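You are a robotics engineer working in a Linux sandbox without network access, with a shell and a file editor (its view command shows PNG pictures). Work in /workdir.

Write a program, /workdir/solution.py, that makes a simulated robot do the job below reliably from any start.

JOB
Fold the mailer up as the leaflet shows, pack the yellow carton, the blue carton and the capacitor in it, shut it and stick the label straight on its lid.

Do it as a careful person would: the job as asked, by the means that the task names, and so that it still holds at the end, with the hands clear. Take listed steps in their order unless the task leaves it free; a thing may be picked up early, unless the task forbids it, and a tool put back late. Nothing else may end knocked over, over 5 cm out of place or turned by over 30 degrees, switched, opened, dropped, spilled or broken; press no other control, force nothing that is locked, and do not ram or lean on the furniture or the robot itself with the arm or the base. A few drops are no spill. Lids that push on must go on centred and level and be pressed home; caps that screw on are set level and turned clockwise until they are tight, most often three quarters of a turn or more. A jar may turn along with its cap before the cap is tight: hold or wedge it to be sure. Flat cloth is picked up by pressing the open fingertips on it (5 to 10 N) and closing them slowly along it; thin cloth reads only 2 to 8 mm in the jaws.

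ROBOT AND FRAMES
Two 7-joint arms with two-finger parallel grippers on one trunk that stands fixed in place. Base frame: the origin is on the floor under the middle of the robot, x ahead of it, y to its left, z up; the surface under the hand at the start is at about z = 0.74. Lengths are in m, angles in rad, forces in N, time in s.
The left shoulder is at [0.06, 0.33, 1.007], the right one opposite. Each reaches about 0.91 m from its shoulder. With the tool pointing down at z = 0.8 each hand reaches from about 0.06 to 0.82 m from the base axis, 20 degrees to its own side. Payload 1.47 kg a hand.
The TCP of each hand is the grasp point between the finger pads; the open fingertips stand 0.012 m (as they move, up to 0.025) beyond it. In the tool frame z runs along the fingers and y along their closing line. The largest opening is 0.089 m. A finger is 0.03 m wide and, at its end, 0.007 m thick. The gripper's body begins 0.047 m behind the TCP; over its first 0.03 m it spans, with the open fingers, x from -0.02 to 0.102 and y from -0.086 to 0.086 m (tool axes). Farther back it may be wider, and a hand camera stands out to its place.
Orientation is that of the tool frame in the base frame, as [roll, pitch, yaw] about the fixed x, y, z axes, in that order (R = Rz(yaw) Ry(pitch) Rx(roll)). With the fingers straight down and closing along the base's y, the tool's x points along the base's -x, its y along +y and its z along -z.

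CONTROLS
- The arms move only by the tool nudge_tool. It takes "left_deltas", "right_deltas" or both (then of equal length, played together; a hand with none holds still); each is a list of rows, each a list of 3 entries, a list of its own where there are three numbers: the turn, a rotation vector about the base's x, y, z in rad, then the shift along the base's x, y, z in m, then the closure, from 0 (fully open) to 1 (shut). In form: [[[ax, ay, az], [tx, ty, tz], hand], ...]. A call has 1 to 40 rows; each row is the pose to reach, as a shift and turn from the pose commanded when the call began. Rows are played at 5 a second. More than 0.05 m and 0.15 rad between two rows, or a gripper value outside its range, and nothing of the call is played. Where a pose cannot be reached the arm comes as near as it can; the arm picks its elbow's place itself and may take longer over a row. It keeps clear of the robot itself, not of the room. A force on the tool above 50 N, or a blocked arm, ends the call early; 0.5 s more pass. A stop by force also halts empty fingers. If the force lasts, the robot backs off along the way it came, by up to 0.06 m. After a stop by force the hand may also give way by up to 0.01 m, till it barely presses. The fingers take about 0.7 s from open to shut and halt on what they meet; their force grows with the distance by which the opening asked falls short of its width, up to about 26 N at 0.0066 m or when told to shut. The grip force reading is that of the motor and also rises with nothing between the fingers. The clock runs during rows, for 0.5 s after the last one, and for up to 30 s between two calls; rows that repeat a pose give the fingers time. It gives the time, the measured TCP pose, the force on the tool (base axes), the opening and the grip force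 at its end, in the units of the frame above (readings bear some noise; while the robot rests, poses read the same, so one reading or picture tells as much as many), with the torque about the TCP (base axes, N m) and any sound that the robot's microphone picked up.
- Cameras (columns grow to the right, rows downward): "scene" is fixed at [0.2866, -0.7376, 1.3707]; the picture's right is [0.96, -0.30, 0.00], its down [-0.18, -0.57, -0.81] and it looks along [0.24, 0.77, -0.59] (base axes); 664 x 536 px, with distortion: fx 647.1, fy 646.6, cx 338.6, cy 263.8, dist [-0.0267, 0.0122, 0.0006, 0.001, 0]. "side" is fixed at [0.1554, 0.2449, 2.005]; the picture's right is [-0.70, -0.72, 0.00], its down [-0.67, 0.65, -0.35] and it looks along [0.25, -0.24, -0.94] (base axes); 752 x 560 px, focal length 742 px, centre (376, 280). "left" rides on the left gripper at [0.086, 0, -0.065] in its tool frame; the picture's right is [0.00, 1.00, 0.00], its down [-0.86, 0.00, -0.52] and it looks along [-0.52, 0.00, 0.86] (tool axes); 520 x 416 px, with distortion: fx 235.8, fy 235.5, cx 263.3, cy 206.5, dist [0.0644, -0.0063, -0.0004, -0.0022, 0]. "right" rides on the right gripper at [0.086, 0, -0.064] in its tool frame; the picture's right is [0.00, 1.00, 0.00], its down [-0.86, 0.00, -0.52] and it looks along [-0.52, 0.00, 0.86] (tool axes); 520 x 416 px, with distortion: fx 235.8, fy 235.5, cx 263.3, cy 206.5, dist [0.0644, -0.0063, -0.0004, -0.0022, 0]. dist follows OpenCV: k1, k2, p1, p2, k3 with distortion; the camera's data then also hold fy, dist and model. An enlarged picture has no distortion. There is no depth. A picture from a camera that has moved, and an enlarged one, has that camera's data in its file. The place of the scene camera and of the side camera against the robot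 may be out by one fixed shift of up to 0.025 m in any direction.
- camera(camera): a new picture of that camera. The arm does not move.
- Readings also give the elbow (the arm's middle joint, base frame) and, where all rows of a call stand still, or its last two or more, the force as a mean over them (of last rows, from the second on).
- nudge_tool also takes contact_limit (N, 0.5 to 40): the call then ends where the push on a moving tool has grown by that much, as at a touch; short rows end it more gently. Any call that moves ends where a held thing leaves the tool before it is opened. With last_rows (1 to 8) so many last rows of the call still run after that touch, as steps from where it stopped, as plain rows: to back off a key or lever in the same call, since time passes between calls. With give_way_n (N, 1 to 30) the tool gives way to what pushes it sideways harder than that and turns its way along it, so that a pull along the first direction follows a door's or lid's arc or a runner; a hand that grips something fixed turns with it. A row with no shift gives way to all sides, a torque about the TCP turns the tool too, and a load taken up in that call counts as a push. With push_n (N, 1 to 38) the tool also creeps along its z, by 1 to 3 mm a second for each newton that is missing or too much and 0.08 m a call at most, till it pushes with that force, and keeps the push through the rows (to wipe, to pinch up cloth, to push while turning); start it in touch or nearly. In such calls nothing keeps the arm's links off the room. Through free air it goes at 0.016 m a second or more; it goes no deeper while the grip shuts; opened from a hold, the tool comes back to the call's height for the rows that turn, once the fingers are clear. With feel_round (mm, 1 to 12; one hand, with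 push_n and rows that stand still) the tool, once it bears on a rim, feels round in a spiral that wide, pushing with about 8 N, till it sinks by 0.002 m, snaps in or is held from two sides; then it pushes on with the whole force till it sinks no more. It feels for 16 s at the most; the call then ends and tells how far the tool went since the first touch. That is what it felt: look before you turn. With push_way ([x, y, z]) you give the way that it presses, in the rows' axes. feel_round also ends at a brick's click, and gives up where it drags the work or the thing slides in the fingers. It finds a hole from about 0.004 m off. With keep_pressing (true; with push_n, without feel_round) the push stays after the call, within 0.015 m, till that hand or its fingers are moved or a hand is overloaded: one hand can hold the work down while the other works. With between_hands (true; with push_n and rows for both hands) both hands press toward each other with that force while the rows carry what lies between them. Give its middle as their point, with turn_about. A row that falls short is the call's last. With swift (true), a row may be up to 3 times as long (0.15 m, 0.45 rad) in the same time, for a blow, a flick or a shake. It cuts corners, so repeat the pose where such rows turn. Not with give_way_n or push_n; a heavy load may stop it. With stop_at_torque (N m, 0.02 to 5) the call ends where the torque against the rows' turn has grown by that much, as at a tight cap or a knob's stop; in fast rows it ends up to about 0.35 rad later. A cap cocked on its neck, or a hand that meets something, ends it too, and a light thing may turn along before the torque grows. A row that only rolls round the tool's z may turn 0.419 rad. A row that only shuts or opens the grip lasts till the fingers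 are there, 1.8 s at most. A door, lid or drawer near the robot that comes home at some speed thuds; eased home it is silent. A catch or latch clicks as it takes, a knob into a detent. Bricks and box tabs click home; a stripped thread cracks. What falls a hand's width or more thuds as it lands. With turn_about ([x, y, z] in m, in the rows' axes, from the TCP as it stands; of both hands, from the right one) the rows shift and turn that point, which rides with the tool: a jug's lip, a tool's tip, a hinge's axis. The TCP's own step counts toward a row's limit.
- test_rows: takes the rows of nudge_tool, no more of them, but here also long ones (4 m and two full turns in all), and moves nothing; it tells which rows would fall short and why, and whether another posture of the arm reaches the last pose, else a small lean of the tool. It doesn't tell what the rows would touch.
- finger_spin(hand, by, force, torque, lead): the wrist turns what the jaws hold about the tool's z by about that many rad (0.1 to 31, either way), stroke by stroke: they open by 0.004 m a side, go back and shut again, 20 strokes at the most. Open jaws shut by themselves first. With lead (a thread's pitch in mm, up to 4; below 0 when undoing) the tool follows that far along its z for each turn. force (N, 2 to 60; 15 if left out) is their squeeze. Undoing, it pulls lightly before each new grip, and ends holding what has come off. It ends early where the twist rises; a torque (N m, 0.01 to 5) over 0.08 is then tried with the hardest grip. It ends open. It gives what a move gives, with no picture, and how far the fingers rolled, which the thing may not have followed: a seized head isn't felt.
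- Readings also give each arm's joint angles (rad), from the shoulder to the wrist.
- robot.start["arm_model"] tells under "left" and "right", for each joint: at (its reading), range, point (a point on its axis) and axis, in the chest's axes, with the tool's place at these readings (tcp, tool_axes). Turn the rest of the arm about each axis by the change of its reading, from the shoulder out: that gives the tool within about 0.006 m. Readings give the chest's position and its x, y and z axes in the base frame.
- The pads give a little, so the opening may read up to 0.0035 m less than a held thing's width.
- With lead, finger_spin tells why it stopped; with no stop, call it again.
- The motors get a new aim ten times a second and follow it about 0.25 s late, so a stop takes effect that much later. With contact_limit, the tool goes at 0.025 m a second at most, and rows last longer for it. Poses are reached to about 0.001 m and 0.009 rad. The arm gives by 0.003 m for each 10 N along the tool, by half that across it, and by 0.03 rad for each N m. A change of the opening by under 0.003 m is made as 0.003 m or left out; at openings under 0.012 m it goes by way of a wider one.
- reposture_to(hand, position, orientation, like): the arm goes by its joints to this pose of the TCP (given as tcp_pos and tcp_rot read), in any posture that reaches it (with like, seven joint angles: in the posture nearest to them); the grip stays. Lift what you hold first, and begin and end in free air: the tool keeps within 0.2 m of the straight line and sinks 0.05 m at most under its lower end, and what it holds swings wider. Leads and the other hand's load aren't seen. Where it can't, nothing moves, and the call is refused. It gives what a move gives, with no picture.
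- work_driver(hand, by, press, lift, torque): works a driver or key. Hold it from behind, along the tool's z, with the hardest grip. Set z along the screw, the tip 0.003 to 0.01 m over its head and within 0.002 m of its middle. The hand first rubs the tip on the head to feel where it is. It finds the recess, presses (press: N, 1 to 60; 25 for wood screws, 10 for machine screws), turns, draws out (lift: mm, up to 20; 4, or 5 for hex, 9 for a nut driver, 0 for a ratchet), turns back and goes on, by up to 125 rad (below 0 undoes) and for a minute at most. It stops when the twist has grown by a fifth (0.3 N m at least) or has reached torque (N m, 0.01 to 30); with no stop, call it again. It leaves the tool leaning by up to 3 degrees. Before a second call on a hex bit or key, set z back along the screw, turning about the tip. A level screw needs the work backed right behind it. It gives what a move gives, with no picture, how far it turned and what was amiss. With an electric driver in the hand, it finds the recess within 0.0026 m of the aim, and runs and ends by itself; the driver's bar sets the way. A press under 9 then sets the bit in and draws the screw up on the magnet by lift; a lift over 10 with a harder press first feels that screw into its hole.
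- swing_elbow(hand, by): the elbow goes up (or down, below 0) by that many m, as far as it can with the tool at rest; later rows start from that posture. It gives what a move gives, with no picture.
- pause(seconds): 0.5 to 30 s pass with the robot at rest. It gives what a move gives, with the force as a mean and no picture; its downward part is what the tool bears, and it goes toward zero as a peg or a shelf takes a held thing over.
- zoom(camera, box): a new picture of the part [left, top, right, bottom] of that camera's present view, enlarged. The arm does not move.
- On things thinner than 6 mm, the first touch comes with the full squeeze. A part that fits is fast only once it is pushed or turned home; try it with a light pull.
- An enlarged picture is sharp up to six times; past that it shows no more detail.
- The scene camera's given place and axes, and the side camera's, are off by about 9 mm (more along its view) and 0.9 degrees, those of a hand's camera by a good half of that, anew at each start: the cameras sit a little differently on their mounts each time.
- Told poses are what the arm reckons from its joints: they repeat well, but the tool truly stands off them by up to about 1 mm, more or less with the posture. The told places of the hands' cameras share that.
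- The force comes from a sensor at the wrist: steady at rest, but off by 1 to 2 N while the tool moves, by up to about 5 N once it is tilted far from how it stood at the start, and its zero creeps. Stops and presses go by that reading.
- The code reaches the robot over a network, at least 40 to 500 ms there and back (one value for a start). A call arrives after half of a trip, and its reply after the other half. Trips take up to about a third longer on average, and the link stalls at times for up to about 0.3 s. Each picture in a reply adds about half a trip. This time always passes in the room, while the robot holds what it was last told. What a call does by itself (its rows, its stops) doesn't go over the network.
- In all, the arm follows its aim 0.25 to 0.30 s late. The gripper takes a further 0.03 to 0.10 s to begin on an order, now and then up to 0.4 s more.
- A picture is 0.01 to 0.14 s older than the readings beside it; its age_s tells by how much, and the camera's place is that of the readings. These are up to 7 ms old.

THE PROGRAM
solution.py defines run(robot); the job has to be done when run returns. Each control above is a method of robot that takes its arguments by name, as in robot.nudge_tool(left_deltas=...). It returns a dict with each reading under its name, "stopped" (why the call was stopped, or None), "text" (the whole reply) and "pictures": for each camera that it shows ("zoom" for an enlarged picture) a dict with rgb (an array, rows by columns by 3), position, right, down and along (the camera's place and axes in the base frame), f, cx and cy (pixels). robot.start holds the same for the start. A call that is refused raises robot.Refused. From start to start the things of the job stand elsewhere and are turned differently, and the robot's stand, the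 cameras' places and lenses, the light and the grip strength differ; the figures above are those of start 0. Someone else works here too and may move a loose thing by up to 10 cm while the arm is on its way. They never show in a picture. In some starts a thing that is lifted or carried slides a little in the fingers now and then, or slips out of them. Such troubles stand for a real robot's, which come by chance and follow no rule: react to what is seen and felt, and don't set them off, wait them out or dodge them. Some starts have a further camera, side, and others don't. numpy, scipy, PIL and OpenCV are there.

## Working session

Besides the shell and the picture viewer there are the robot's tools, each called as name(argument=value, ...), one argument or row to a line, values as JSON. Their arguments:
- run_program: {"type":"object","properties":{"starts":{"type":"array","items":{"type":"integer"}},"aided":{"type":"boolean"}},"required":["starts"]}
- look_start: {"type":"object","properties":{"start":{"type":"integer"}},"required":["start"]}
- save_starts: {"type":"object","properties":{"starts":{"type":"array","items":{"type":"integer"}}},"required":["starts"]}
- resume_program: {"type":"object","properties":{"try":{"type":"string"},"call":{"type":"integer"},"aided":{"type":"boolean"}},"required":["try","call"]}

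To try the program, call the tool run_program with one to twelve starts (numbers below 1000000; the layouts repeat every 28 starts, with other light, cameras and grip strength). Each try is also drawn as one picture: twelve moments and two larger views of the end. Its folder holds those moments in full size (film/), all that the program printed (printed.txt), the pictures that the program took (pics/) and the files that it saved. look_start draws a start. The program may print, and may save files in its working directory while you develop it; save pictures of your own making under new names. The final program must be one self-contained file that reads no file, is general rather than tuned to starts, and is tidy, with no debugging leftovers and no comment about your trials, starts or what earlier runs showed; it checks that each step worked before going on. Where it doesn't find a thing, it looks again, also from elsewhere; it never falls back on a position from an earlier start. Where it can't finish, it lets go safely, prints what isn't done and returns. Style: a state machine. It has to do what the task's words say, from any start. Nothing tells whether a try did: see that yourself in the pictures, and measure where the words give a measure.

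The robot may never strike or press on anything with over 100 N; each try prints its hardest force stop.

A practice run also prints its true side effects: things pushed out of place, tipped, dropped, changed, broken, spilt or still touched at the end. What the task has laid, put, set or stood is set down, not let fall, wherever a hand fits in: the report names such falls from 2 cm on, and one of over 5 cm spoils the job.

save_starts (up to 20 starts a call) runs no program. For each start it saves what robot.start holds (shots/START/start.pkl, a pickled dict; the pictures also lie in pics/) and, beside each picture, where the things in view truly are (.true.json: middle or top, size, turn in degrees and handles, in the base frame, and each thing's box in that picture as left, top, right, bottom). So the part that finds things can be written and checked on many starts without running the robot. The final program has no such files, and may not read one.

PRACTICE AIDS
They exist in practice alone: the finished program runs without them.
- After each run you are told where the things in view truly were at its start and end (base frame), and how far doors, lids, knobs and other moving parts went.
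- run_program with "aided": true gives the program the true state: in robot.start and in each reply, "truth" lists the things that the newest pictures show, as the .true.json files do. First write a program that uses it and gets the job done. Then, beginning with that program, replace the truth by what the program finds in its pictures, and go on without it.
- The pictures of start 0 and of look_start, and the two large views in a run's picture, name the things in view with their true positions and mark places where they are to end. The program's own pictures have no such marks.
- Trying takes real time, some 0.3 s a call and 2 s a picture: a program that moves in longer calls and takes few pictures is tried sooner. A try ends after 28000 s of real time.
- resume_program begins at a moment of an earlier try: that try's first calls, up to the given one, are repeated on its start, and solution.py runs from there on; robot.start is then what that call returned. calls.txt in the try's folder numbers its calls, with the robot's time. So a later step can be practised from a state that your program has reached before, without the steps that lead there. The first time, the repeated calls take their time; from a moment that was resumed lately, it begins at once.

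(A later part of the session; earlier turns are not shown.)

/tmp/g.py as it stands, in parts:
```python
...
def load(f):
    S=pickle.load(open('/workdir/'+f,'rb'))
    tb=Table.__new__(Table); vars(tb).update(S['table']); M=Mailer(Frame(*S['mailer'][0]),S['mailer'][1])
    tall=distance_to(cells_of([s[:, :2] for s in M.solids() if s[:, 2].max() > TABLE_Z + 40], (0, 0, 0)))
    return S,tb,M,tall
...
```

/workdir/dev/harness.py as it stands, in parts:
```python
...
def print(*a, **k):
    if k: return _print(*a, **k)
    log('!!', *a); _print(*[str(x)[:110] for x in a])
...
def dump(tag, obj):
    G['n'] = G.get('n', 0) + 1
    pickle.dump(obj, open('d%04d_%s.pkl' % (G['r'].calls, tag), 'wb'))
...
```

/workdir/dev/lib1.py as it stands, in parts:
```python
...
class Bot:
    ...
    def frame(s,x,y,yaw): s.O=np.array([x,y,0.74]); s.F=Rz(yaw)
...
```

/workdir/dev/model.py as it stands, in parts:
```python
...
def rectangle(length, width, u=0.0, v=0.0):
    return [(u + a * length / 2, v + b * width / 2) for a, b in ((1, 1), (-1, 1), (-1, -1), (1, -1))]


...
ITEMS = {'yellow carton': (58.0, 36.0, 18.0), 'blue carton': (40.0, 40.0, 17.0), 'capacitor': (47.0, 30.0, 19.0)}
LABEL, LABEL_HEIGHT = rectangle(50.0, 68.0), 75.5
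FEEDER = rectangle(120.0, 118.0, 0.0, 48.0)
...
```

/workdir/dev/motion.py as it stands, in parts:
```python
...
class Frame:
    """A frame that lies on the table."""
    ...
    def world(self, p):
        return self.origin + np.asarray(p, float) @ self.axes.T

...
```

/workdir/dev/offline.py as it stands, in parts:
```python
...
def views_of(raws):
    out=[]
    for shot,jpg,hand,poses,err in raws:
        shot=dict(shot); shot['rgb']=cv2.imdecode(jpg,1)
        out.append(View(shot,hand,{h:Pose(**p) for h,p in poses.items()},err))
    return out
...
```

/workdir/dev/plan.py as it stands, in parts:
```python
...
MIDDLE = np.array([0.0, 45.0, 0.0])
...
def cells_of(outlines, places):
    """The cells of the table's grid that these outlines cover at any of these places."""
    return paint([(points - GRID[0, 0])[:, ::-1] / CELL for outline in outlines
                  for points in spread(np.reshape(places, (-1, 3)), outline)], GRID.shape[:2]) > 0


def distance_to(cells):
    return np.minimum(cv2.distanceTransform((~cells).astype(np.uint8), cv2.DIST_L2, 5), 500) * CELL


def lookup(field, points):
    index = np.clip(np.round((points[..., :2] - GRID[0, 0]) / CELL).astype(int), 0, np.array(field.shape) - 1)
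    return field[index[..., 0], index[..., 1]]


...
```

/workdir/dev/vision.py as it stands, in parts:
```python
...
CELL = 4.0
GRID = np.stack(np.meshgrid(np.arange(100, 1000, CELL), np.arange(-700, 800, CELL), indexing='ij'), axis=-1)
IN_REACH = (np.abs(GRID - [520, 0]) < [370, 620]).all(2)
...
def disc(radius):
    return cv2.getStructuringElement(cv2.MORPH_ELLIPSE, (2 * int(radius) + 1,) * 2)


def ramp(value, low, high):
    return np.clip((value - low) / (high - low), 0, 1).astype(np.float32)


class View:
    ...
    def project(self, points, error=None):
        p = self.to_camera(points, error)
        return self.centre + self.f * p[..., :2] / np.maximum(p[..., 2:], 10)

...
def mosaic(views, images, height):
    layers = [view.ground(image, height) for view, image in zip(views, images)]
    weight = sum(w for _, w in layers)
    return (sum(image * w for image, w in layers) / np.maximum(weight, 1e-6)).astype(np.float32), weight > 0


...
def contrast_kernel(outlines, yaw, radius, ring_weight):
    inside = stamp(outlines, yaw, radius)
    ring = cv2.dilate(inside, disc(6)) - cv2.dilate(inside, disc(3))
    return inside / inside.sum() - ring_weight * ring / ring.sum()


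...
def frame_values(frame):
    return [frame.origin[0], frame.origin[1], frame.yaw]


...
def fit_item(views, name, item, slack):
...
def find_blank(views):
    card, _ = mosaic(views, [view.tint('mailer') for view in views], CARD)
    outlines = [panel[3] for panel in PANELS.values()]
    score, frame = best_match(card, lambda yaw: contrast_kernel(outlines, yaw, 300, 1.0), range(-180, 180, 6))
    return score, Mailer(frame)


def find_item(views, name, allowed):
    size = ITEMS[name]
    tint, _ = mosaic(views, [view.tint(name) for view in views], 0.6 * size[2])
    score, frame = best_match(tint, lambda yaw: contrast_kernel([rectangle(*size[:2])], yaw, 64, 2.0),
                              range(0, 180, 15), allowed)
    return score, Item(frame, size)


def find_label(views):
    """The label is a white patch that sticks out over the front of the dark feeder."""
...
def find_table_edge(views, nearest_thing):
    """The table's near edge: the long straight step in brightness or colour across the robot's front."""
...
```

```bash
cd /workdir; sed -n 290,383p dev/vision.py; sed 's/ J\[[^]]*\]//g' runs/086_start112/log.txt | awk '/== capacitor/,/== end/' | cut -c1-170 | head -60
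```

```text
    return Mailer(Frame(*fit.values[:3])), dict(zip(HANDS, fit.values[3:].reshape(2, 6))), fit


def find_blank(views):
    card, _ = mosaic(views, [view.tint('mailer') for view in views], CARD)
    outlines = [panel[3] for panel in PANELS.values()]
    score, frame = best_match(card, lambda yaw: contrast_kernel(outlines, yaw, 300, 1.0), range(-180, 180, 6))
    return score, Mailer(frame)


def find_item(views, name, allowed):
    size = ITEMS[name]
    tint, _ = mosaic(views, [view.tint(name) for view in views], 0.6 * size[2])
    score, frame = best_match(tint, lambda yaw: contrast_kernel([rectangle(*size[:2])], yaw, 64, 2.0),
                              range(0, 180, 15), allowed)
    return score, Item(frame, size)


def find_label(views):
    """The label is a white patch that sticks out over the front of the dark feeder."""
    bright, known = mosaic(views, [view.bright for view in views], LABEL_HEIGHT)

    def kernel(yaw):
        label = stamp([LABEL], yaw, 140)
        feeder = stamp([FEEDER], yaw, 140) * (1 - cv2.dilate(label, disc(2)))
        return label / label.sum() - feeder / feeder.sum()

    contrast = np.where(known, np.clip(bright, 0.6, 1.5) - 1, 0).astype(np.float32)
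    score, frame = best_match(contrast, kernel, range(-180, 180, 8))
    return score, Item(Frame(*frame_values(frame), TABLE_Z + LABEL_HEIGHT), (50.0, 68.0, 0.0))


def find_table_edge(views, nearest_thing):
    """The table's near edge: the long straight step in brightness or colour across the robot's front."""
    steps = []
    for view in views:
        layers = [view.ground(image, 0.0) for image in (np.log(view.bright), 2 * view.warm)]
        seen = cv2.erode((layers[0][1] > 0).astype(np.uint8), disc(2)) > 0
        seen &= np.abs(GRID[..., 1]) < 450
        step = sum(np.abs(np.gradient(cv2.blur(image, (5, 1)), axis=0)) for image, _ in layers)
        steps.append([np.percentile(row[ok], 35) if ok.sum() > 100 else 0.0 for row, ok in zip(step, seen)])
    strength = np.max(steps, axis=0) * (GRID[:, 0, 0] < nearest_thing)
    if strength.max() < 0.03:
        return GRID[np.nonzero(strength)[0].min(), 0, 0]
    return GRID[np.nonzero(strength > 0.3 * strength.max())[0].max(), 0, 0] - CELL


def find_clutter(views, things):
    """Cells of the table that no view shows to be bare, or to be covered by one of these solids only."""
    bare = np.zeros(GRID.shape[:2], bool)
    for view in views:
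        slope = np.hypot(*np.gradient(cv2.GaussianBlur(np.log(view.bright), (0, 0), 0.8)))
        hue = cv2.GaussianBlur(np.dstack([view.warm, view.green]), (0, 0), 1.5)
        odd = (slope > 0.03) | (np.linalg.norm(hue, axis=2) > 0.12) | (view.bright < 0.5)
        known = cv2.dilate(paint([view.project(solid) for solid in things], view.shape), disc(5))
        odd, weight = view.ground((odd & (known == 0) & (view.seen > 0)).astype(np.float32), 0.0)
        odd = cv2.morphologyEx((odd > 0.5).astype(np.uint8), cv2.MORPH_CLOSE, disc(7))
        bare |= (odd == 0) & (weight > 0.08)
    return ~bare


class Eyes:
    """Takes pictures with the hands' cameras."""

    def __init__(self, robot, arms):
        self.robot, self.arms = robot, arms
        self.errors = {hand: np.zeros(6) for hand in HANDS}
        self.mounts = {}
        for hand in HANDS:
            shot, pose = robot.camera(camera=hand)['pictures'][hand], arms.measured(hand)
            self.mounts[hand] = ((1000 * np.array(shot['position']) - pose.tcp) @ pose.axes,
                                 pose.axes.T @ np.array([shot[k] for k in ('right', 'down', 'along')]).T,
                                 shot['f'], np.array([shot['cx'], shot['cy']]), np.array(shot['rgb'].shape[1::-1]))

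    def aimed(self, hand, target, tilt, distance, spin, gap=0.0):
        """The pose in which the camera looks at a target, past the fingers, from `tilt` off the vertical."""
        place, axes = self.mounts[hand][:2]
        ray = unit(axes[:, 2] - 0.2 * axes[:, 1])
        lean = np.asarray(tilt) + np.degrees(np.arcsin(ray[0])) * level(spin)
        return Pose(target, spin, lean, gap, place + distance * ray - UP * tip_reach(gap)).about((0, 0, 0))

    def shoot(self, hand, solids=None, margin=30.0):
        """A picture, enlarged to show these solids with a margin round them."""
        place, axes, f, centre, size = self.mounts[hand]
        poses = {h: self.arms.measured(h) for h in HANDS}
        low, high = np.zeros(2), size
        if solids is not None:
            points = ((np.vstack(solids) - poses[hand].tcp) @ poses[hand].axes - place) @ axes
            depth = np.maximum(points[:, 2:], 50)
            pixels, border = centre + f * points[:, :2] / depth, f * margin / depth
            low = np.clip((pixels - border).min(0), 0, size - 90)
            high = np.clip((pixels + border).max(0), low + 90, size)
        shot = self.robot.zoom(camera=hand, box=[int(x) for x in (*low, *high)])['pictures']['zoom']
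        return View(shot, hand, poses, self.errors[hand])
== capacitor call 307 t682 real941 J [25,12,24,99,-17,76,139] [29,-26,-8,132,-4,73,114]
  . 308 t684 fetch l [-228.3,-111.4,259.7] [-0.2,0.1,0.4] g0.0 | M [-1.7,-0.9,0.4] 
  reach 309 fetch 10 right hand : row 10, 11, 12, 13, 14, 15, 16, 17, 18, 19 (row 10: the arm would meet the robot's body; short by 0.0 m and 0.559 rad; another posture o
  . 310 t686 rest r [230,-74.9,260.2] [-0.1,0.2,-0.2] g0.0 | M [-1.7,-0.9,0.4] 
  . repo 311 r 1 [29,-26,-8,132,-4,73,114] [82,-41,-47,130,-29,82,-48] 3.9s
  . 313 t693 fetch r [379.2,-146.6,88.7] [-0.2,0.2,-0.1] g45.5 | M [-1.7,-0.9,0.4] 
  item 314 capa sup 0.36 err [524.8,-182,8.9]
  . 315 t695 fetch r [385.4,-139.1,42.3] [-0,0.1,-0.1] g45.5 | M [-1.7,-0.9,0.4] 
  . 316 t697 fetch r [385.3,-139,10.6] [-0,0.1,-0.1] g45.5 | M [-1.7,-0.9,0.4] 
  . 317 t698 fetch r [385.6,-138.9,9.7] [-0.2,0.3,-0.1] g22.3 | M [-1.7,-0.9,0.4] 
!! capacitor: the capacitor is not between the fingers
  . 318 t699 rest l [-228.5,-111.5,259.6] [-0.5,0,0.3] g0.0 | M [-1.7,-0.9,0.4] 
  . 319 t700 back_out r [377.6,-140.1,54.9] [-0.2,0.3,-0.2] g22.3 | M [-1.7,-0.9,0.4] 
  . 320 t702 rise r [377.2,-140.3,239.7] [-0.1,0.3,0] g22.3 | M [-1.7,-0.9,0.4] 
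  . 321 t704 rest r [230.3,-74.7,260.1] [-0.4,0.3,0.2] g0.0 | M [-1.7,-0.9,0.4] 
== capacitor call 321 t704 real958 J [11,-28,2,134,1,73,98] [82,-41,-47,130,-29,82,-42]
  . 322 t708 view_from l [-97.9,-38.6,258.5] [-0.3,0.1,0.2] g0.0 r [106,-25.5,258.5] [-0.1,-0,-0.1] g0.0 | M [-1.7,-0.9,0.4] 
  look 324 lr sup 1.00 err [1.7,1,-0.5] moved [0.1,0.1,-0.1]
  . 325 t710 fetch l [-228.6,-111.9,259.7] [-0.5,-0.1,0.2] g0.0 | M [-1.7,-1,0.5] 
  reach 326 fetch 8 right hand : row 10, 11, 12, 13, 14, 16, 17, 18 (row 10: the arm would meet the robot's body; short by 0.021 m and 0.873 rad; another posture of the a
  . 327 t712 rest r [230.9,-75.2,260.2] [-0.2,0.1,-0.1] g0.0 | M [-1.7,-1,0.5] 
  . repo 328 r 1 [41,-27,-18,131,-8,74,118] [82,-41,-47,130,-29,82,-42] 3.9s
  . 330 t719 fetch r [370.9,-141.1,87.9] [-0.3,0.3,0] g46.1 | M [-1.7,-1,0.5] 
  item 331 capa sup 0.31 err [517.8,-179.6,8.8]
  . 332 t721 rise r [370.5,-140.9,239.5] [-0.2,0.2,0.1] g46.1 | M [-1.7,-1,0.5] 
  . 333 t725 view_from r [418.9,-181.4,254.1] [-0,0.4,-0.1] g0.0 | M [-1.7,-1,0.5] 
  . 335 t731 view_from r [428.5,-156.7,254.8] [-0.1,0.1,-0.1] g0.0 | M [-1.7,-1,0.5] 
  . 337 t736 view_from r [247.1,59,254.2] [0,0,0.2] g0.0 | M [-1.7,-1,0.5] 
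  . 339 t741 view_from r [257.2,83.3,255.2] [-0.2,0.2,0] g0.0 | M [-1.7,-1,0.5] 
  item 340 capa sup 0.00 err [721.1,-41.4,-81.1]
  reach 341 fetch 3 right hand : row 13, 14, 15 (row 13: joint 7 at its end ; short by 0.04 m and 0.017 rad; another posture of the arm reaches the last pose)
  . 342 t743 rest r [230.1,-74.9,260.1] [-0.2,0.2,0.1] g0.0 | M [-1.7,-1,0.5] 
  . repo 343 r 1 [42,-27,-18,132,-8,74,118] [81,-41,-46,130,-28,82,47] 2.2s
  . 345 t750 fetch r [590,-0.1,87.8] [-0.1,0.2,0.2] g45.5 | M [-1.7,-1,0.5] 
  item 346 capa sup 0.34 err [741.6,-39.3,-81.2]
  . 347 t752 rise r [590.2,-0.2,239.4] [-0.2,0.2,0] g45.5 | M [-1.7,-1,0.5] 
  . 348 t759 view_from r [652.4,-58.7,253.4] [-0.3,-0,0] g0.0 | M [-1.7,-1,0.5] 
  . 350 t767 view_from r [663.1,-34.6,254.5] [-0.6,0.1,0] g0.0 | M [-1.7,-1,0.5] 
  . 352 t773 view_from r [246.2,59.6,252.6] [-0.3,-0.1,0.1] g0.0 | M [-1.7,-1,0.5] 
  . 354 t778 view_from r [256.7,83.6,255.1] [-0.2,0.2,0] g0.0 | M [-1.7,-1,0.5] 
  item 355 capa sup 0.00 err [721,-38,-80.4]
  reach 356 fetch 3 right hand : row 13, 14, 15 (row 13: joint 7 at its end ; short by 0.039 m and 0.017 rad; another posture of the arm reaches the last pose)
  . 357 t780 rest r [229.6,-75.6,259.6] [-0.1,0.3,0.3] g0.0 | M [-1.7,-1,0.5] 
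  . repo 358 r 1 [60,-31,-32,131,-17,76,126] [81,-41,-46,130,-28,82,46] 2.3s
  . 360 t787 fetch r [591.4,3.2,87.6] [-0.5,0.3,0.3] g46.1 | M [-1.7,-1,0.5] 
  item 361 capa sup 0.34 err [741.1,-35.7,-81.2]
  . 362 t789 rise r [591.1,3.3,239.4] [-0.3,0.3,0.1] g46.1 | M [-1.7,-1,0.5] 
  . 363 t796 view_from r [653.8,-54.9,253.7] [-0.4,-0.1,0] g0.0 | M [-1.7,-1,0.5] 
  . 365 t804 view_from r [663.3,-30.3,255] [-0.5,0.2,0.2] g0.0 | M [-1.7,-1,0.5] 
  . 367 t811 view_from r [246.3,59.1,253.3] [-0.5,-0,0] g0.0 | M [-1.7,-1,0.5] 
  . 369 t815 view_from r [256.7,83.4,255.1] [-0.4,0.3,0] g0.0 | M [-1.7,-1,0.5] 
  item 370 capa sup 0.00 err [720.8,-39,-80.3]
  reach 371 fetch 3 right hand : row 13, 14, 15 (row 13: joint 7 at its end ; short by 0.044 m and 0.0 rad; another posture of the arm reaches the last pose)
  . 372 t818 rest r [230,-75.4,258.8] [-0.3,0.4,0.2] g0.0 | M [-1.7,-1,0.5] 
  . repo 373 r 1 [60,-31,-32,131,-17,76,126] [81,-40,-46,130,-28,82,46] 2.4s
  . 375 t824 fetch r [590.4,2.4,88] [-0.3,0.3,0.3] g46.1 | M [-1.7,-1,0.5] 
  item 376 capa sup 0.33 err [741.4,-39.1,-81.2]
  . 377 t827 rise r [590.2,2.2,240.6] [-0.3,0.5,0.2] g46.4 | M [-1.7,-1,0.5] 
  . 378 t833 view_from r [653,-57.9,254.3] [-0.3,-0.1,0.4] g0.0 | M [-1.7,-1,0.5] 
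  . 380 t841 view_from r [663.5,-34.7,255.3] [-0.7,0.2,0.1] g0.0 | M [-1.7,-1,0.5] 
```

```bash
cd /workdir && grep -a 'capa sup\|^==' runs/086_start112/log.txt | head -12 | cut -c1-140; sed -n 1,226p dev/vision.py | sed -n 40,226p; sed -n 250,266p dev/vision.py
```

```text
== survey call 2 t0 real1 J [40,-11,-13,117,-3,74,-152] [83,-24,-51,124,-20,73,-140]
  item 13 capa sup 0.00 err [347.3,-364.1,-8.4]
== align call 15 t18 real24 J [-30,-35,37,132,21,78,87] [-37,-17,42,142,1,34,66] place [468,20,-90] edge 176.00
== crease call 48 t89 real115 J [-39,-34,47,134,47,64,76] [-23,-27,40,134,38,55,88]
== lid call 68 t140 real177 J [18,-22,-0,137,18,49,98] [27,20,9,133,26,15,101]
== back call 74 t156 real207 J [135,-68,-106,83,-22,57,-79] [27,20,9,133,26,15,101]
== front call 92 t211 real281 J [-36,-36,48,133,48,65,81] [39,16,-17,138,45,27,-15]
== right ears call 107 t248 real331 J [21,-23,2,137,17,49,105] [26,-21,2,135,15,47,110]
== left ears call 128 t303 real431 J [26,10,6,141,43,23,78] [35,-20,-6,135,11,46,113]
== left side call 153 t364 real545 J [21,-22,2,136,17,49,104] [37,12,2,139,45,17,91]
== left lock call 166 t388 real595 J [113,-41,-68,118,-30,66,-96] [37,12,3,139,46,17,91]
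== right side call 189 t438 real669 J [33,-22,-8,136,11,48,109] [32,-19,-4,134,12,47,111]


class View:
    """A picture from a hand's camera, balanced so that the table is grey and of brightness 1."""

    def __init__(self, shot, hand, poses, error):
        self.hand, self.poses = hand, poses
        self.told = 1000 * np.array(shot['position']), np.array([shot[k] for k in ('right', 'down', 'along')]).T
        self.f, self.centre = shot['f'], np.array([shot['cx'], shot['cy']])
        rgb = cv2.GaussianBlur(shot['rgb'].astype(np.float32), (0, 0), 0.7) + 6
        self.shape = rgb.shape[:2]
        pixels = rgb[::5, ::5].reshape(-1, 3)
        pixels = pixels[pixels[:, 1] > np.median(pixels[:, 1]) / 2]
        hues, grey = np.log(pixels[:, [0, 2]] / pixels[:, 1:2]), np.zeros(2)
        for width in (0.12, 0.09, 0.07, 0.05, 0.04, 0.04):
            weight = np.exp(-np.minimum(((hues - grey) ** 2).sum(1) / width ** 2, 50))
            grey = weight @ hues / weight.sum()
        rgb /= np.exp([grey[0], 0, grey[1]]) * np.median(pixels[weight >= 0.3 * weight.max(), 1])
        self.bright, self.warm = rgb.mean(2), np.log(rgb[..., 0] / rgb[..., 2])
        self.green = np.log(rgb[..., 1] ** 2 / (rgb[..., 0] * rgb[..., 2]))
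        self.correct(error)

    def correct(self, error):
        """Take in how the camera sits off its told place, and mask the hands."""
        self.error = error
        hands = [self.project(s) for hand, pose in self.poses.items() for s in hand_solids(pose, hand == self.hand)
                 if self.to_camera(s)[:, 2].max() > 20]
        self.seen = 1 - paint(hands, self.shape).astype(np.float32)

    def to_camera(self, points, error=None):
        error = self.error if error is None else error
        return ((points - self.told[0]) @ self.told[1] - error[:3]) @ turn(error[3:])

    def project(self, points, error=None):
        p = self.to_camera(points, error)
        return self.centre + self.f * p[..., :2] / np.maximum(p[..., 2:], 10)

    def tint(self, thing):
        """How much each pixel looks like that thing, from 0 to 1."""
        if thing == 'mailer':
            return ramp(self.warm, 0.02, 0.23) * ramp(self.green, 0.3, 0.2)
        if thing == 'label':
            white = cv2.morphologyEx(self.bright, cv2.MORPH_CLOSE, disc(3))
            return ramp(white, 1.0, 1.45) * ramp(self.warm, 0.25, 0.1)
        if thing == 'capacitor':
            dark = cv2.morphologyEx(self.bright, cv2.MORPH_OPEN, disc(3))
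            return ramp(dark, 0.9, 0.5) * ramp(self.warm, -0.35, -0.2) * ramp(self.warm, 0.22, 0.1)
        yellow = ramp(self.green, 0.07, 0.27) * ramp(self.warm, 0.1, 0.3)
        mask = yellow if thing == 'yellow carton' else ramp(self.warm, -0.1, -0.5)
        return cv2.morphologyEx(mask, cv2.MORPH_CLOSE, disc(2))

    def ground(self, image, height):
        """An image laid on the table's grid at this height, and how well the view sees each cell."""
        points = np.dstack([GRID, np.full(GRID.shape[:2], TABLE_Z + height)])
        rays, pixels = points - self.told[0], self.project(points)
        steep = (rays[..., 2] ** 2 / (rays ** 2).sum(2)) ** 2
        return sample(image, pixels), (sample(self.seen, pixels) > 0.99) * steep


def mosaic(views, images, height):
    layers = [view.ground(image, height) for view, image in zip(views, images)]
    weight = sum(w for _, w in layers)
    return (sum(image * w for image, w in layers) / np.maximum(weight, 1e-6)).astype(np.float32), weight > 0


def best_match(score, kernel_at, yaws, allowed=True):
    """The place and turn at which a kernel, given for each turn, fits a map of the table best."""
    best = -np.inf, None
    for yaw in yaws:
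        match = cv2.filter2D(score, -1, kernel_at(yaw).astype(np.float32), borderType=cv2.BORDER_CONSTANT)
        match = np.where(allowed, match, -9)
        cell = np.unravel_index(match.argmax(), match.shape)
        if match[cell] > best[0]:
            best = match[cell], Frame(*GRID[cell], yaw)
    return best


def stamp(outlines, yaw, radius):
    """A square mask of outlines, turned round its middle, in the cells of the table's grid."""
    middle = int(radius / CELL)
    return paint([(np.array(o) @ yaw_matrix(yaw)[:2, :2].T)[:, ::-1] / CELL + middle for o in outlines],
                 (2 * middle + 1,) * 2)


def contrast_kernel(outlines, yaw, radius, ring_weight):
    inside = stamp(outlines, yaw, radius)
    ring = cv2.dilate(inside, disc(6)) - cv2.dilate(inside, disc(3))
    return inside / inside.sum() - ring_weight * ring / ring.sum()


class Fit:
    """Fits convex solids to the silhouette that a thing has in some views.

    image_of(values) gives, for each view, the solids' corners in the picture. The values start at
    `start` and are believed to lie within about `slack` of it.
    """

    def __init__(self, thing, views, image_of, start, slack):
        self.views, self.image_of = views, image_of
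        self.tints = [view.tint(thing) for view in views]
        gains, self.least_step = [2 * tint - 1 for tint in self.tints], 0.25
        if thing == 'capacitor':
            # It may be hardly darker than its own shadow: the sharp outline tells the two apart.
            gains, self.least_step = [4.3 * gain - 4 * cv2.GaussianBlur(gain, (0, 0), 8) for gain in gains], 0.15
        self.gains = [cv2.resize(gain * view.seen, None, fx=0.5, fy=0.5, interpolation=cv2.INTER_AREA)
                      for view, gain in zip(views, gains)]
        self.start, self.slack = np.array(start, float), np.array(slack, float)
        self.values, self.support = self.start.copy(), 0.0

    def overlap(self, values):
        area = sum(cv2.mean(gain, mask)[0] * cv2.countNonZero(mask)
                   for gain, solids in zip(self.gains, self.image_of(values))
                   for mask in [paint([s / 2 - 0.25 for s in solids], gain.shape)])
        return area - 30 * (((values - self.start) / self.slack) ** 2).sum()

    def roam(self):
        """Search widely over the first two values, for each of several choices of the third."""
        found = []
        for third in range(-3, 4):
            steps = np.array([(i, j, third) for i in range(-5, 6) for j in range(-5, 6)])
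            steps = np.pad(steps, ((0, 0), (0, len(self.start) - 3)))
            self.values = max(self.start + steps * self.slack, key=self.overlap)
            found.append(self.scan((0.3, 0.15)).values)
        self.values = max(found, key=self.overlap)
        return self.scan((0.5, 0.2, 0.1))

    def scan(self, steps=(1.0, 0.5)):
        """Search along one value after the other for the best overlap of areas."""
        for step in steps:
            for k in np.argsort(-self.slack):
                trials = np.tile(self.values, (13, 1))
                trials[:, k] += np.linspace(-3, 3, 13) * step * self.slack[k]
                self.values = max(trials, key=self.overlap)
        return self

    def rim(self, view, tint, solids, search):
        """Points on the model's silhouette, and how far outside each the picture's own edge lies."""
        corners, mask = np.vstack(solids), paint(solids, view.shape).astype(np.float32)
        offsets = np.cumsum([0] + [len(s) for s in solids])
        hulls = [cv2.convexHull(s.astype(np.float32), returnPoints=False)[:, 0] + k for s, k in zip(solids, offsets)]
        i, j = np.concatenate(hulls), np.concatenate([np.roll(hull, -1) for hull in hulls])
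        along = corners[j] - corners[i]
        length = np.linalg.norm(along, axis=1)
        count = np.minimum(length // 4, 200).astype(int)
        edge = np.repeat(np.arange(len(i)), count)
        share = (np.arange(len(edge)) - np.repeat(np.cumsum(count) - count, count) + 0.5) / count[edge]
        normal = along[edge, ::-1] * [1, -1] / length[edge, None]
        point = corners[i[edge]] + along[edge] * share[:, None]
        if not len(edge):
            return i[edge], j[edge], share, normal, point, share, share > 0
        steps = np.arange(-search - 4, search + 4.1, 0.5)
        line = point[:, None] + normal[:, None] * steps[:, None]
        free = sample(mask, point[:, None] + normal[:, None] * np.array([[2.0], [4.0], [7.0]])).max(1) < 0.3
        free &= sample(view.seen, line[:, np.abs(steps) <= 5]).min(1) > 0.99
        profile = cv2.GaussianBlur(sample(tint, line), (11, 1), 1.6)
        drop = (profile[:, :-6] - profile[:, 6:])[:, 4:-4]
        peak = np.argmax((drop * (1 - 0.3 * (steps[7:-7] / search) ** 2))[:, 1:-1], axis=1) + 1
        a, b, c = (drop[np.arange(len(peak)), peak + k] for k in (-1, 0, 1))
        offset = steps[7:-7][peak] + np.clip(0.25 * (a - c) / np.minimum(a - 2 * b + c, -1e-6), -0.5, 0.5)
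        return tuple(x[free] for x in (i[edge], j[edge], share, normal, point, offset, b > self.least_step))

    def refine(self, searches=(12, 8, 5, 4, 4)):
        """Gauss-Newton steps on the distances between the model's edges and the picture's."""
        for search in searches:
            now = self.image_of(self.values)
            nudged = [self.image_of(self.values + 0.05 * step) for step in np.eye(len(self.values))]
            rows, offsets, totals = [], [], []
            for k, (view, tint) in enumerate(zip(self.views, self.tints)):
                i, j, share, normal, _, offset, found = self.rim(view, tint, now[k], search)
                rate = (np.array([np.vstack(n[k]) for n in nudged]) - np.vstack(now[k])) / 0.05
                rate = rate[:, i] * (1 - share[:, None]) + rate[:, j] * share[:, None]
                rows.append((rate * normal).sum(2).T[found])
                offsets.append(offset[found])
                totals.append(max(len(found), 30))
            cuts = np.cumsum([len(o) for o in offsets[:-1]], dtype=int)
            rows, offsets = np.vstack(rows), np.concatenate(offsets)
            step, prior = np.zeros(len(self.values)), np.diag(self.slack ** -2)
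            for width in search * np.array([1.0, 0.5, 0.3, 0.3]):
                weight = 0.5 / (1 + ((offsets - rows @ step) / width) ** 2) ** 2
                spread = np.linalg.inv((rows.T * weight) @ rows + prior)
                step = spread @ (rows.T @ (weight * offsets) + prior @ (self.start - self.values))
            self.values = self.values + step
        close = np.split(np.abs(offsets - rows @ step) < 2.8, cuts)
        self.support = min(part.sum() / total for part, total in zip(close, totals))
        return self


def fit_item(views, name, item, slack):
    def shape(values):
        return Item(Frame(*values, item.frame.origin[2]), item.size)

    def image_of(values):
        return [[view.project(shape(values).solids()[0])] for view in views]

    def fit_from(askew, steps=(1.0, 0.5, 0.25)):
        start = np.add(frame_values(item.frame), (0, 0, askew))
        return Fit(name, views, image_of, start, [slack, slack, 2 * slack]).scan(steps).refine()

    fits = [fit_from(0)] + ([fit_from(0, ()), fit_from(60), fit_from(-60)] if name == 'capacitor' else [])
    fit = max(fits, key=lambda fit: fit.support + 0.1 * (fit in fits[:2]))
    return shape(fit.values), fit


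def fit_laid_label(view, place, raised):
```

```bash
cd /workdir && cat > /tmp/t.py <<'E'
import sys; sys.path.insert(0,'/workdir/dev')
exec(open('/workdir/dev/offline.py').read().split("if __name__")[0])
import glob
run=sys.argv[1]
D=pickle.load(open(glob.glob('/workdir/runs/%s/d*_survey.pkl'%run)[0],'rb')); V=views_of(D['views'])
ims=[cv2.resize(cv2.imdecode(r[1],1)[...,::-1],(500,400)) for r in D['views'][:4]]
tint,_=mosaic(V[:-2],[v.tint('capacitor') for v in V[:-2]],11)
br,_=mosaic(V[:-2],[v.bright for v in V[:-2]],11)
print(tint.shape,GRID[0,0],GRID[-1,-1],D['T']['capacitor']['centre'])
sc,it=find_item(V[:-2],'capacitor',IN_REACH); print(sc,frame_values(it.frame))
c=np.array(D['T']['capacitor']['centre'][:2])*1000
sc2,it2=find_item(V[:-2],'capacitor',np.linalg.norm(GRID-c,axis=2)<20); print(sc2,frame_values(it2.frame),fit_item(V[:-2],'capacitor',it2,8)[1].support)
def show(a):
    a=cv2.cvtColor((np.clip(a,0,1)*255).astype(np.uint8),cv2.COLOR_GRAY2BGR)
    for p,col in ((it.frame.origin[:2],(0,0,255)),(c,(0,255,0))):
        k=(p-GRID[0,0])/CELL; cv2.circle(a,(int(k[1]),int(k[0])),14,col,1)
    return cv2.resize(a[::-1,::-1],(750,400))
cv2.imwrite('/workdir/v/show.png',np.vstack([np.hstack(ims[:3]),np.hstack([show(tint),show(br/2)])]))
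E
python3 /tmp/t.py 086_start112
```

```text
(225, 375) [ 100. -700.] [996. 796.] [0.576, 0.058, 0.749]
0.46723133 [np.float64(300.0), np.float64(-376.0), 90.0]
0.44685993 [np.float64(564.0), np.float64(64.0), 90.0] 0.16666666666666666
```

View /workdir/v/show.png

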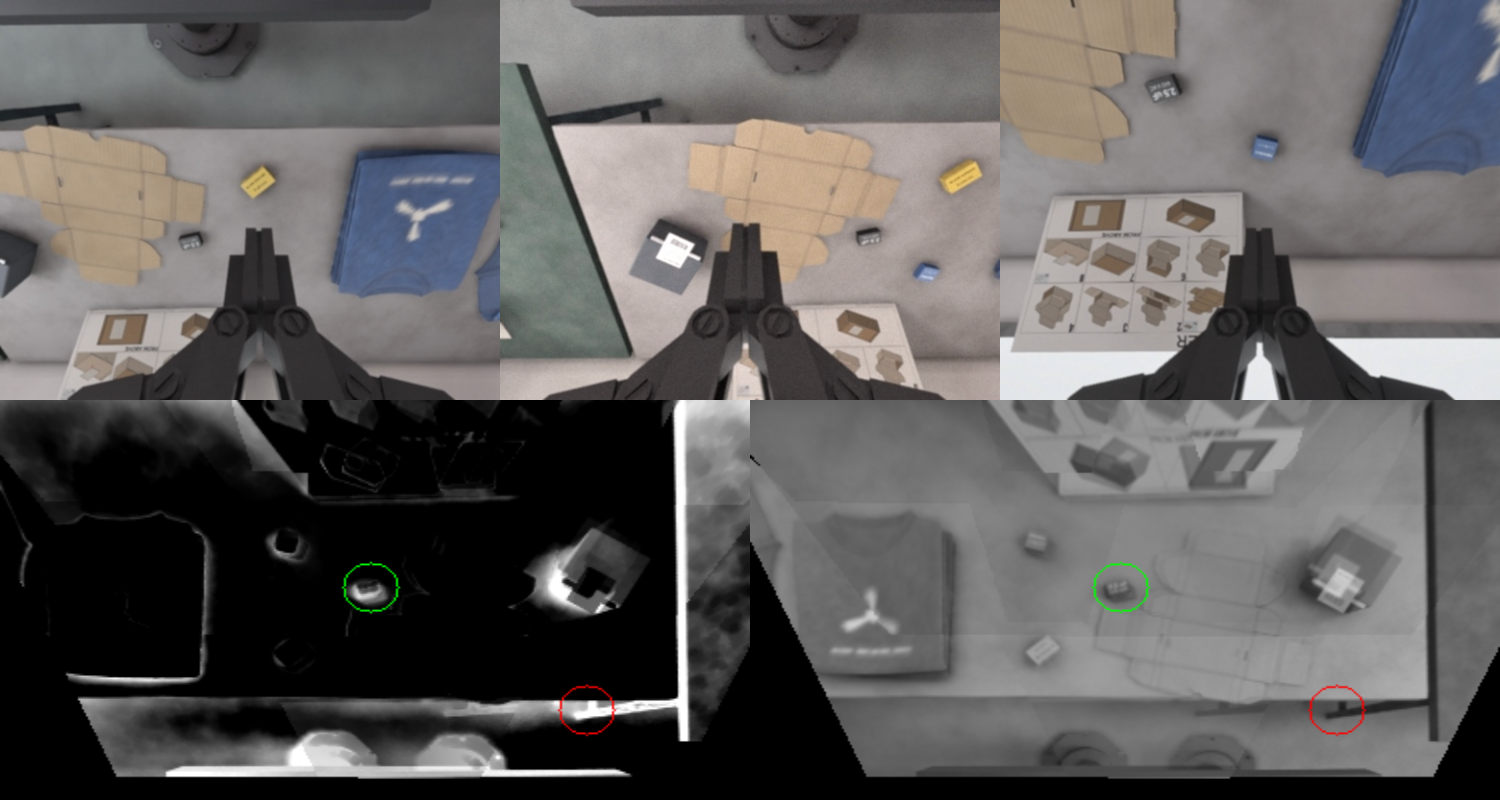

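```bash
cd /workdir && nproc; free -g | head -2; ls runs/*/d*_survey.pkl | wc -l; sed -n 1,56p dev/plan.py; sed -n 81,121p dev/plan.py; cat runs/086_start121/log.txt | cut -c1-150 | head -12
```

```text
2
               total        used        free      shared  buff/cache   available
Mem:               3           0           3           0           0           3
83


# ---------------------------------------------------------------- room on the table
MIDDLE = np.array([0.0, 45.0, 0.0])
FRONT_EDGE = np.array([-30.0, -HALF_V - WALL, 0.0])
BLANK = [panel[3] for panel in PANELS.values()]
# Where the hands pass below the top of an item, and below the top of the feeder, while they fold.
LOW_WORK = [rectangle(560, 80), rectangle(70, 70, -100, 225)]
HIGH_WORK = [rectangle(680, 170, 0, -28), rectangle(520, 60, 0, 80), rectangle(160, 110, -155, 222)]
# Points of the blank on which a fingertip can drag it.
HANDLES = np.array([(s * u, v, CARD) for s in (-1, 1) for u, v in
                    ((182, 20), (182, -20), (104, -78), (104, 78), (98, 168), (35, 238), (50, -85))])


def probe_points(outlines):
    """Points along the border of these outlines and, more thinly, inside them."""
    mask = cv2.morphologyEx(stamp(outlines, 0, 400), cv2.MORPH_CLOSE, disc(3))
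    border = max(cv2.findContours(mask, cv2.RETR_EXTERNAL, cv2.CHAIN_APPROX_NONE)[0], key=len)[::7, 0, ::-1]
    inside = 18 * np.argwhere(cv2.erode(mask, disc(6))[::18, ::18])
    corners = cv2.convexHull(np.vstack(outlines).astype(np.float32))[:, 0]
    return np.vstack([(np.vstack([border, inside]) - len(mask) // 2) * CELL, corners])


def spread(places, points):
    """Points of the mailer's frame on the table, for an array of places (x, y, yaw)."""
    c, s = cos(places[..., 2:]), sin(places[..., 2:])
    u, v = np.asarray(points, float)[:, :2].T
    return np.stack([places[..., :1] + c * u - s * v, places[..., 1:2] + s * u + c * v], axis=-1)


def cells_of(outlines, places):
    """The cells of the table's grid that these outlines cover at any of these places."""
    return paint([(points - GRID[0, 0])[:, ::-1] / CELL for outline in outlines
                  for points in spread(np.reshape(places, (-1, 3)), outline)], GRID.shape[:2]) > 0


def distance_to(cells):
    return np.minimum(cv2.distanceTransform((~cells).astype(np.uint8), cv2.DIST_L2, 5), 500) * CELL


def lookup(field, points):
    index = np.clip(np.round((points[..., :2] - GRID[0, 0]) / CELL).astype(int), 0, np.array(field.shape) - 1)
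    return field[index[..., 0], index[..., 1]]


def lack(value, wanted):
    return np.maximum(wanted - value, 0)


def footprint(items):
    cells = np.zeros(GRID.shape[:2], bool)
    for item in items:
        cells |= cells_of([rectangle(*item.size[:2])], frame_values(item.frame))
    return cells


class Table:
    """What is known of the free room on the table."""

    def __init__(self, edge, clutter, label):
        self.edge = edge
        feeder = cells_of([FEEDER, LABEL], frame_values(label.frame))
        clutter = clutter & (GRID[..., 0] > edge + 20) & (distance_to(feeder) > 45)
        _, parts, stats, _ = cv2.connectedComponentsWithStats(clutter.astype(np.uint8))
        self.room = distance_to(clutter & (stats[parts, cv2.CC_STAT_AREA] > 250) | feeder)

    def work_place(self, mailer, items):
        """Where to fold: facing the robot, on the table, within reach and with room for the hands."""
        places = np.stack(np.meshgrid(np.arange(self.edge + 60, 640, 8), np.arange(-150, 300, 10),
                                      np.arange(-120, -50, 3)), axis=-1).reshape(-1, 3).astype(float)
        x, y, yaw = places.T
        askew = np.abs(yaw + 90 - 0.9 * np.degrees(np.arctan2(y, x)))
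        cost = 1.2 * askew + 3 * lack(4, askew) + 0.1 * np.abs(y)
        cost += 4 * lack(np.abs(spread(places, [FRONT_EDGE])[:, 0, 0] - self.edge - 3), 20)
        cost += 0.6 * lack(x, 490) + 0.1 * lack(490, x) + 0.03 * np.hypot(*(places[:, :2] - mailer.frame.origin[:2]).T)
        room = lookup(self.room, spread(places, probe_points(BLANK + HIGH_WORK)))
        cost += 3 * lack(room.min(1), 16) + 50 * (room == 0).sum(1)
        cost += 3 * lack(spread(places, [(-86, -52), (86, -52), (165, -20)])[..., 0].min(1), self.edge + 20)
        for hand, point, lean in (('left', (-62, 226), (-45, -5)), ('right', (18, 85), (28, 0))):
            tip = np.c_[spread(places, [point])[:, 0], np.full(len(x), TABLE_Z + 15)]
            pointing = Pose(UP, 0, lean).axes[:, 2]
            pointing = np.c_[spread(places * [0, 0, 1], [pointing])[:, 0], np.full(len(x), pointing[2])]
            cost += 3 * overreach(hand, tip, pointing)
        taken = distance_to(stamp(BLANK + LOW_WORK, 0, 400) > 0)
        for item in items:
            way = item.frame.origin[:2] - places[:, :2]
            local = np.c_[way[:, 0] * cos(yaw) + way[:, 1] * sin(yaw), way[:, 1] * cos(yaw) - way[:, 0] * sin(yaw)]
            cost += 5 * (lookup(taken, local + 400 + GRID[0, 0]) < 50)
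        return Frame(*places[cost.argmin()])

    def farther_out(self, place):
        """The place, moved away from the chest as far as there is room, for work with the fingers pointing forward."""
        spots = place.world(np.outer(np.arange(0, lack(place.origin[0], 505) + 1, 10), (0, 1, 0)))
        places = np.c_[spots[:, :2], np.full(len(spots), place.yaw)]
        free = lookup(self.room, spread(places, probe_points([rectangle(260, 200)]))).min(1) > 8
        return Frame(*places[max(np.cumprod(free).sum() - 1, 0)])

== survey call 2 t0 real2 J [38,-19,-16,128,-6,71,-155] [47,-8,-18,123,-3,65,-150]
  . repo 3 l 0 [38,-19,-16,128,-6,71,-155] [23,-25,-1,119,-0,86,-158] 1.4s
  . repo 4 r 0 [47,-8,-18,123,-3,65,-150] [23,-25,-1,119,-0,86,-158] 1.3s
  . 5 t4 overview l [-200.1,-130.1,349.2] [0,0.1,-0.4] g0.0 J[24,-26,-1,117,2,95,-157] r [200.3,-130.4,350.1] [0.2,0.2,0] g0.0 J[24,-26,-1,117,2,96,-1
  . 8 t6 overview l [-200,89.9,328.4] [-0,-0.5,0.2] g0.0 J[21,-1,-5,100,-3,72,-163] r [200,90.5,328.7] [0,0.1,-0.3] g0.0 J[21,-1,-5,100,-3,72,-163] | 
  . 11 t14 view_from l [162.6,42.4,286.1] [1,1.7,1.3] g0.0 J[-31,10,57,103,1,54,113] r [-110.3,163.5,287.2] [0.1,-0,-0.1] g0.0 J[-37,-1,42,109,18,59,8
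  cal sup 0.97 err [0.9,1.6,-0.4] [-3.1,-2.1,3,-0,0.2,-0.5] [1.5,5.2,-8.4,-0.3,0.1,0.2]
  item 13 yell sup 0.00 err [1.3,-0.1,0.4]
  item 13 blue sup 0.00 err [1.2,-1.3,0.3]
  item 13 capa sup 0.00 err [557.4,-255.6,89.9]
  . 14 t19 view_from l [375.6,182.7,259.3] [0.3,0.2,0.1] g0.0 J[-33,-36,39,132,22,78,86] r [-224.2,239.2,184.8] [0.1,-0,0] g88.7 J[-42,-4,43,132,-13,3
  item 15 labe sup 1.00 err [0.3,-1.4,-0.3]
```

```bash
cd /workdir && sed -n 1,9p dev/vision.py && cat > /tmp/t.py <<'E'
import sys; sys.path.insert(0,'/workdir/dev')
exec(open('/workdir/dev/offline.py').read().split("if __name__")[0])
import glob,re
out={}
for f in sorted(glob.glob('/workdir/runs/*/d*_survey.pkl')):
    D=pickle.load(open(f,'rb'))
    if 'capacitor' not in D['T']: continue
    V=views_of(D['views'])[:-2]
    m={n:mosaic(V,[v.tint(n) for v in V],0.6*ITEMS[n][2])[0] for n in ITEMS}
    m['bright']=mosaic(V,[v.bright for v in V],11)[0]
    m['text']=mosaic(V,[cv2.morphologyEx(v.bright,cv2.MORPH_TOPHAT,disc(5)) for v in V],18)[0]
    m['open6']=mosaic(V,[ramp(cv2.morphologyEx(v.bright,cv2.MORPH_OPEN,disc(7)),.9,.5)*ramp(v.warm,-.35,-.2)*ramp(v.warm,.22,.1) for v in V],11)[0]
    T=D['T']; P=lambda n:1000*np.array(T[n]['centre'])
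    near=min(Frame(*P('mailer')[:2],T['mailer']['yaw']).world(MIDDLE)[0],P('yellow carton')[0],P('blue carton')[0],P('label')[0])
    edge=find_table_edge(V,near-15)
    sb,b=find_blank(V); sl,l=find_label(V)
    out[f.split('/')[3]]=dict(m={k:v.astype(np.float16) for k,v in m.items()},T={n:(P(n),T[n]['yaw']) for n in (*ITEMS,'label','mailer')},edge=edge,blank=(sb,frame_values(b.frame)),label=(sl,frame_values(l.frame)),shape=V[0].shape,n=len(V))
pickle.dump(out,open('/tmp/mos.pkl','wb'))
by={}
for k,o in out.items(): by.setdefault(int(k.split('start')[1])%28,[]).append(int(o['edge']))
print(sorted(by.items())); print(min(o['blank'][0] for o in out.values()),min(o['label'][0] for o in out.values()),set(o['shape'] for o in out.values()),[k for k,o in out.items() if o['n']>4])
E
time python3 /tmp/t.py
```

```text
# ---------------------------------------------------------------- pictures
CAMERA_SLACK = np.array([5.0, 5.0, 8.0, 0.8, 0.8, 0.8])
CELL = 4.0
GRID = np.stack(np.meshgrid(np.arange(100, 1000, CELL), np.arange(-700, 800, CELL), indexing='ij'), axis=-1)
IN_REACH = (np.abs(GRID - [520, 0]) < [370, 620]).all(2)


[(0, [340, 336, 332]), (1, [428, 428, 428, 428, 428, 436]), (2, [388, 388, 388, 388]), (3, [384, 384, 384]), (4, [336, 336, 340, 336]), (5, [440, 436]), (6, [332, 332]), (7, [432, 436]), (8, [380, 392]), (9, [484, 484, 484, 484, 484, 480]), (10, [436, 436]), (11, [436, 432, 432]), (12, [328, 328, 332, 340, 332]), (13, [332, 332, 332, 332, 344, 336]), (14, [432, 432]), (15, [380, 388]), (16, [432, 432]), (17, [324, 332]), (18, [392, 376, 384]), (19, [376, 384]), (20, [380, 384]), (21, [184, 184, 184, 184, 180, 196]), (22, [384, 384]), (23, [436, 440]), (24, [384, 384]), (25, [432, 440]), (26, [388, 392]), (27, [384, 388])]
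0.855051 0.52963424 {(417, 520)} []
real	1m18.437s
user	1m16.454s
sys	0m0.956s
```

```bash
cd /workdir && cat > /tmp/t2.py <<'E'
import sys; sys.path.insert(0,'/workdir/dev')
exec(open('/workdir/dev/offline.py').read().split("if __name__")[0])
O=pickle.load(open('/tmp/mos.pkl','rb'))
def smap(img,name,ring=2.0):
    size=ITEMS[name]
    return np.max([cv2.filter2D(img.astype(np.float32),-1,contrast_kernel([rectangle(*size[:2])],yaw,64,ring).astype(np.float32),borderType=cv2.BORDER_CONSTANT) for yaw in range(0,180,15)],axis=0)
def ev(tag,name,fn,restrict):
    R=[]
    for k,o in O.items():
        m={a:b.astype(np.float32) for a,b in o['m'].items()}
        S=fn(m); c=o['T'][name][0][:2]; d=np.linalg.norm(GRID-c,axis=2)
        ok=IN_REACH.copy()
        if restrict:
            ok&=GRID[...,0]>o['edge']+8
            ok&=distance_to(cells_of([FEEDER,LABEL],o['label'][1]))>restrict
        t=S[d<20].max(); F=np.where(ok&(d>45),S,-9); w=GRID[np.unravel_index(F.argmax(),F.shape)]
        R.append((round(float(t-F.max()),2),round(float(t),2),round(float(F.max()),2),k[4:],w.astype(int).tolist()))
    R.sort(); A=np.array([r[:3] for r in R])
    print(tag,'min true %.2f med %.2f max false %.2f'%(A[:,1].min(),np.median(A[:,1]),A[:,2].max()),R[:3])
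cap='capacitor'
if __name__=='__main__':
    ev('yellow','yellow carton',lambda m:smap(m['yellow carton'],'yellow carton'),0)
    ev('blue','blue carton',lambda m:smap(m['blue carton'],'blue carton'),0)
    ev('cap now',cap,lambda m:smap(m[cap],cap),0)
    ev('cap restricted',cap,lambda m:smap(m[cap],cap),25)
    ev('cap close',cap,lambda m:smap(cv2.morphologyEx(m[cap],cv2.MORPH_CLOSE,disc(2)),cap),25)
    ev('cap open7',cap,lambda m:smap(m['open6'],cap),25)
    ev('cap open7 unres',cap,lambda m:smap(m['open6'],cap),0)
    ev('cap +text',cap,lambda m:smap(m[cap]+np.minimum(m['text'],.5)*1.5*(m['open6']>.3),cap),25)
    print('item-feeder distance',sorted(int(lookup(distance_to(cells_of([FEEDER,LABEL],o['label'][1])),o['T'][n][0])) for o in O.values() for n in ITEMS)[:5],'item-edge',sorted(int(o['T'][n][0][0]-o['edge']) for o in O.values() for n in ITEMS)[:8])
E
time python3 /tmp/t2.py
```

```text
yellow min true 0.69 med 0.91 max false 0.22 [(0.62, 0.69, 0.07, 'start121', [660, 212]), (0.63, 0.84, 0.22, 'start138', [700, 368]), (0.65, 0.75, 0.1, 'start18', [744, 324])]
blue min true 0.60 med 0.88 max false 0.65 [(0.27, 0.91, 0.65, 'start77', [308, 604]), (0.31, 0.6, 0.29, 'start5', [564, 604]), (0.35, 0.67, 0.31, 'start112', [468, 560])]
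cap now min true 0.28 med 0.69 max false 0.53 [(-0.24, 0.28, 0.52, 'start121', [160, 424]), (-0.02, 0.45, 0.47, 'start112', [300, -376]), (0.03, 0.36, 0.33, 'start9', [160, -260])]
cap restricted min true 0.28 med 0.69 max false 0.32 [(0.12, 0.28, 0.16, 'start121', [720, 276]), (0.15, 0.36, 0.21, 'start9', [560, 224]), (0.16, 0.36, 0.21, 'start9', [560, 224])]
cap close min true 0.28 med 0.72 max false 0.37 [(0.13, 0.28, 0.15, 'start121', [720, 276]), (0.16, 0.36, 0.2, 'start9', [560, 224]), (0.17, 0.36, 0.2, 'start9', [560, 224])]
cap open7 min true 0.31 med 0.73 max false 0.40 [(0.12, 0.31, 0.19, 'start121', [884, 116]), (0.16, 0.36, 0.2, 'start9', [564, 220]), (0.16, 0.37, 0.21, 'start9', [560, 224])]
cap open7 unres min true 0.31 med 0.73 max false 0.54 [(-0.2, 0.31, 0.52, 'start121', [160, 424]), (0.02, 0.5, 0.48, 'start112', [300, -376]), (0.03, 0.36, 0.33, 'start9', [160, -260])]
cap +text min true 0.35 med 0.88 max false 0.41 [(0.17, 0.58, 0.41, 'start14', [596, -280]), (0.18, 0.35, 0.16, 'start121', [720, 276]), (0.23, 0.44, 0.21, 'start9', [560, 224])]
item-feeder distance [312, 320, 340, 348, 353] item-edge [36, 44, 45, 45, 48, 48, 48, 48]
real	0m40.241s
user	0m39.854s
sys	0m0.237s
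```

```bash
cd /workdir && cat > /tmp/t.py <<'E'
import sys; sys.path.insert(0,'/workdir/dev')
exec(open('/workdir/dev/offline.py').read().split("if __name__")[0])
import glob
rows=[]
for run in sys.argv[1:]:
    D=pickle.load(open(glob.glob('/workdir/runs/%s/d*_survey.pkl'%run)[0],'rb')); V=views_of(D['views'])
    c=np.array(D['T']['capacitor']['centre'])*1000; row=[]
    for v,r in list(zip(V,D['views']))[:4]:
        p=v.project(c).round().astype(int); im=cv2.imdecode(r[1],1)[...,::-1]; t=cv2.cvtColor((v.tint('capacitor')*255).astype(np.uint8),cv2.COLOR_GRAY2BGR)
        for a in (im,t):
            a=cv2.copyMakeBorder(a,300,300,300,300,cv2.BORDER_CONSTANT); q=np.clip(p+300,50,[1070,960])
            row.append(cv2.resize(a[q[1]-45:q[1]+45,q[0]-45:q[0]+45],(180,180)))
    rows.append(np.hstack(row))
cv2.imwrite('/workdir/v/show.png',np.vstack(rows))
E
python3 /tmp/t.py 086_start121 071_start9 086_start112 078_start60
```

```text
(no output)
```

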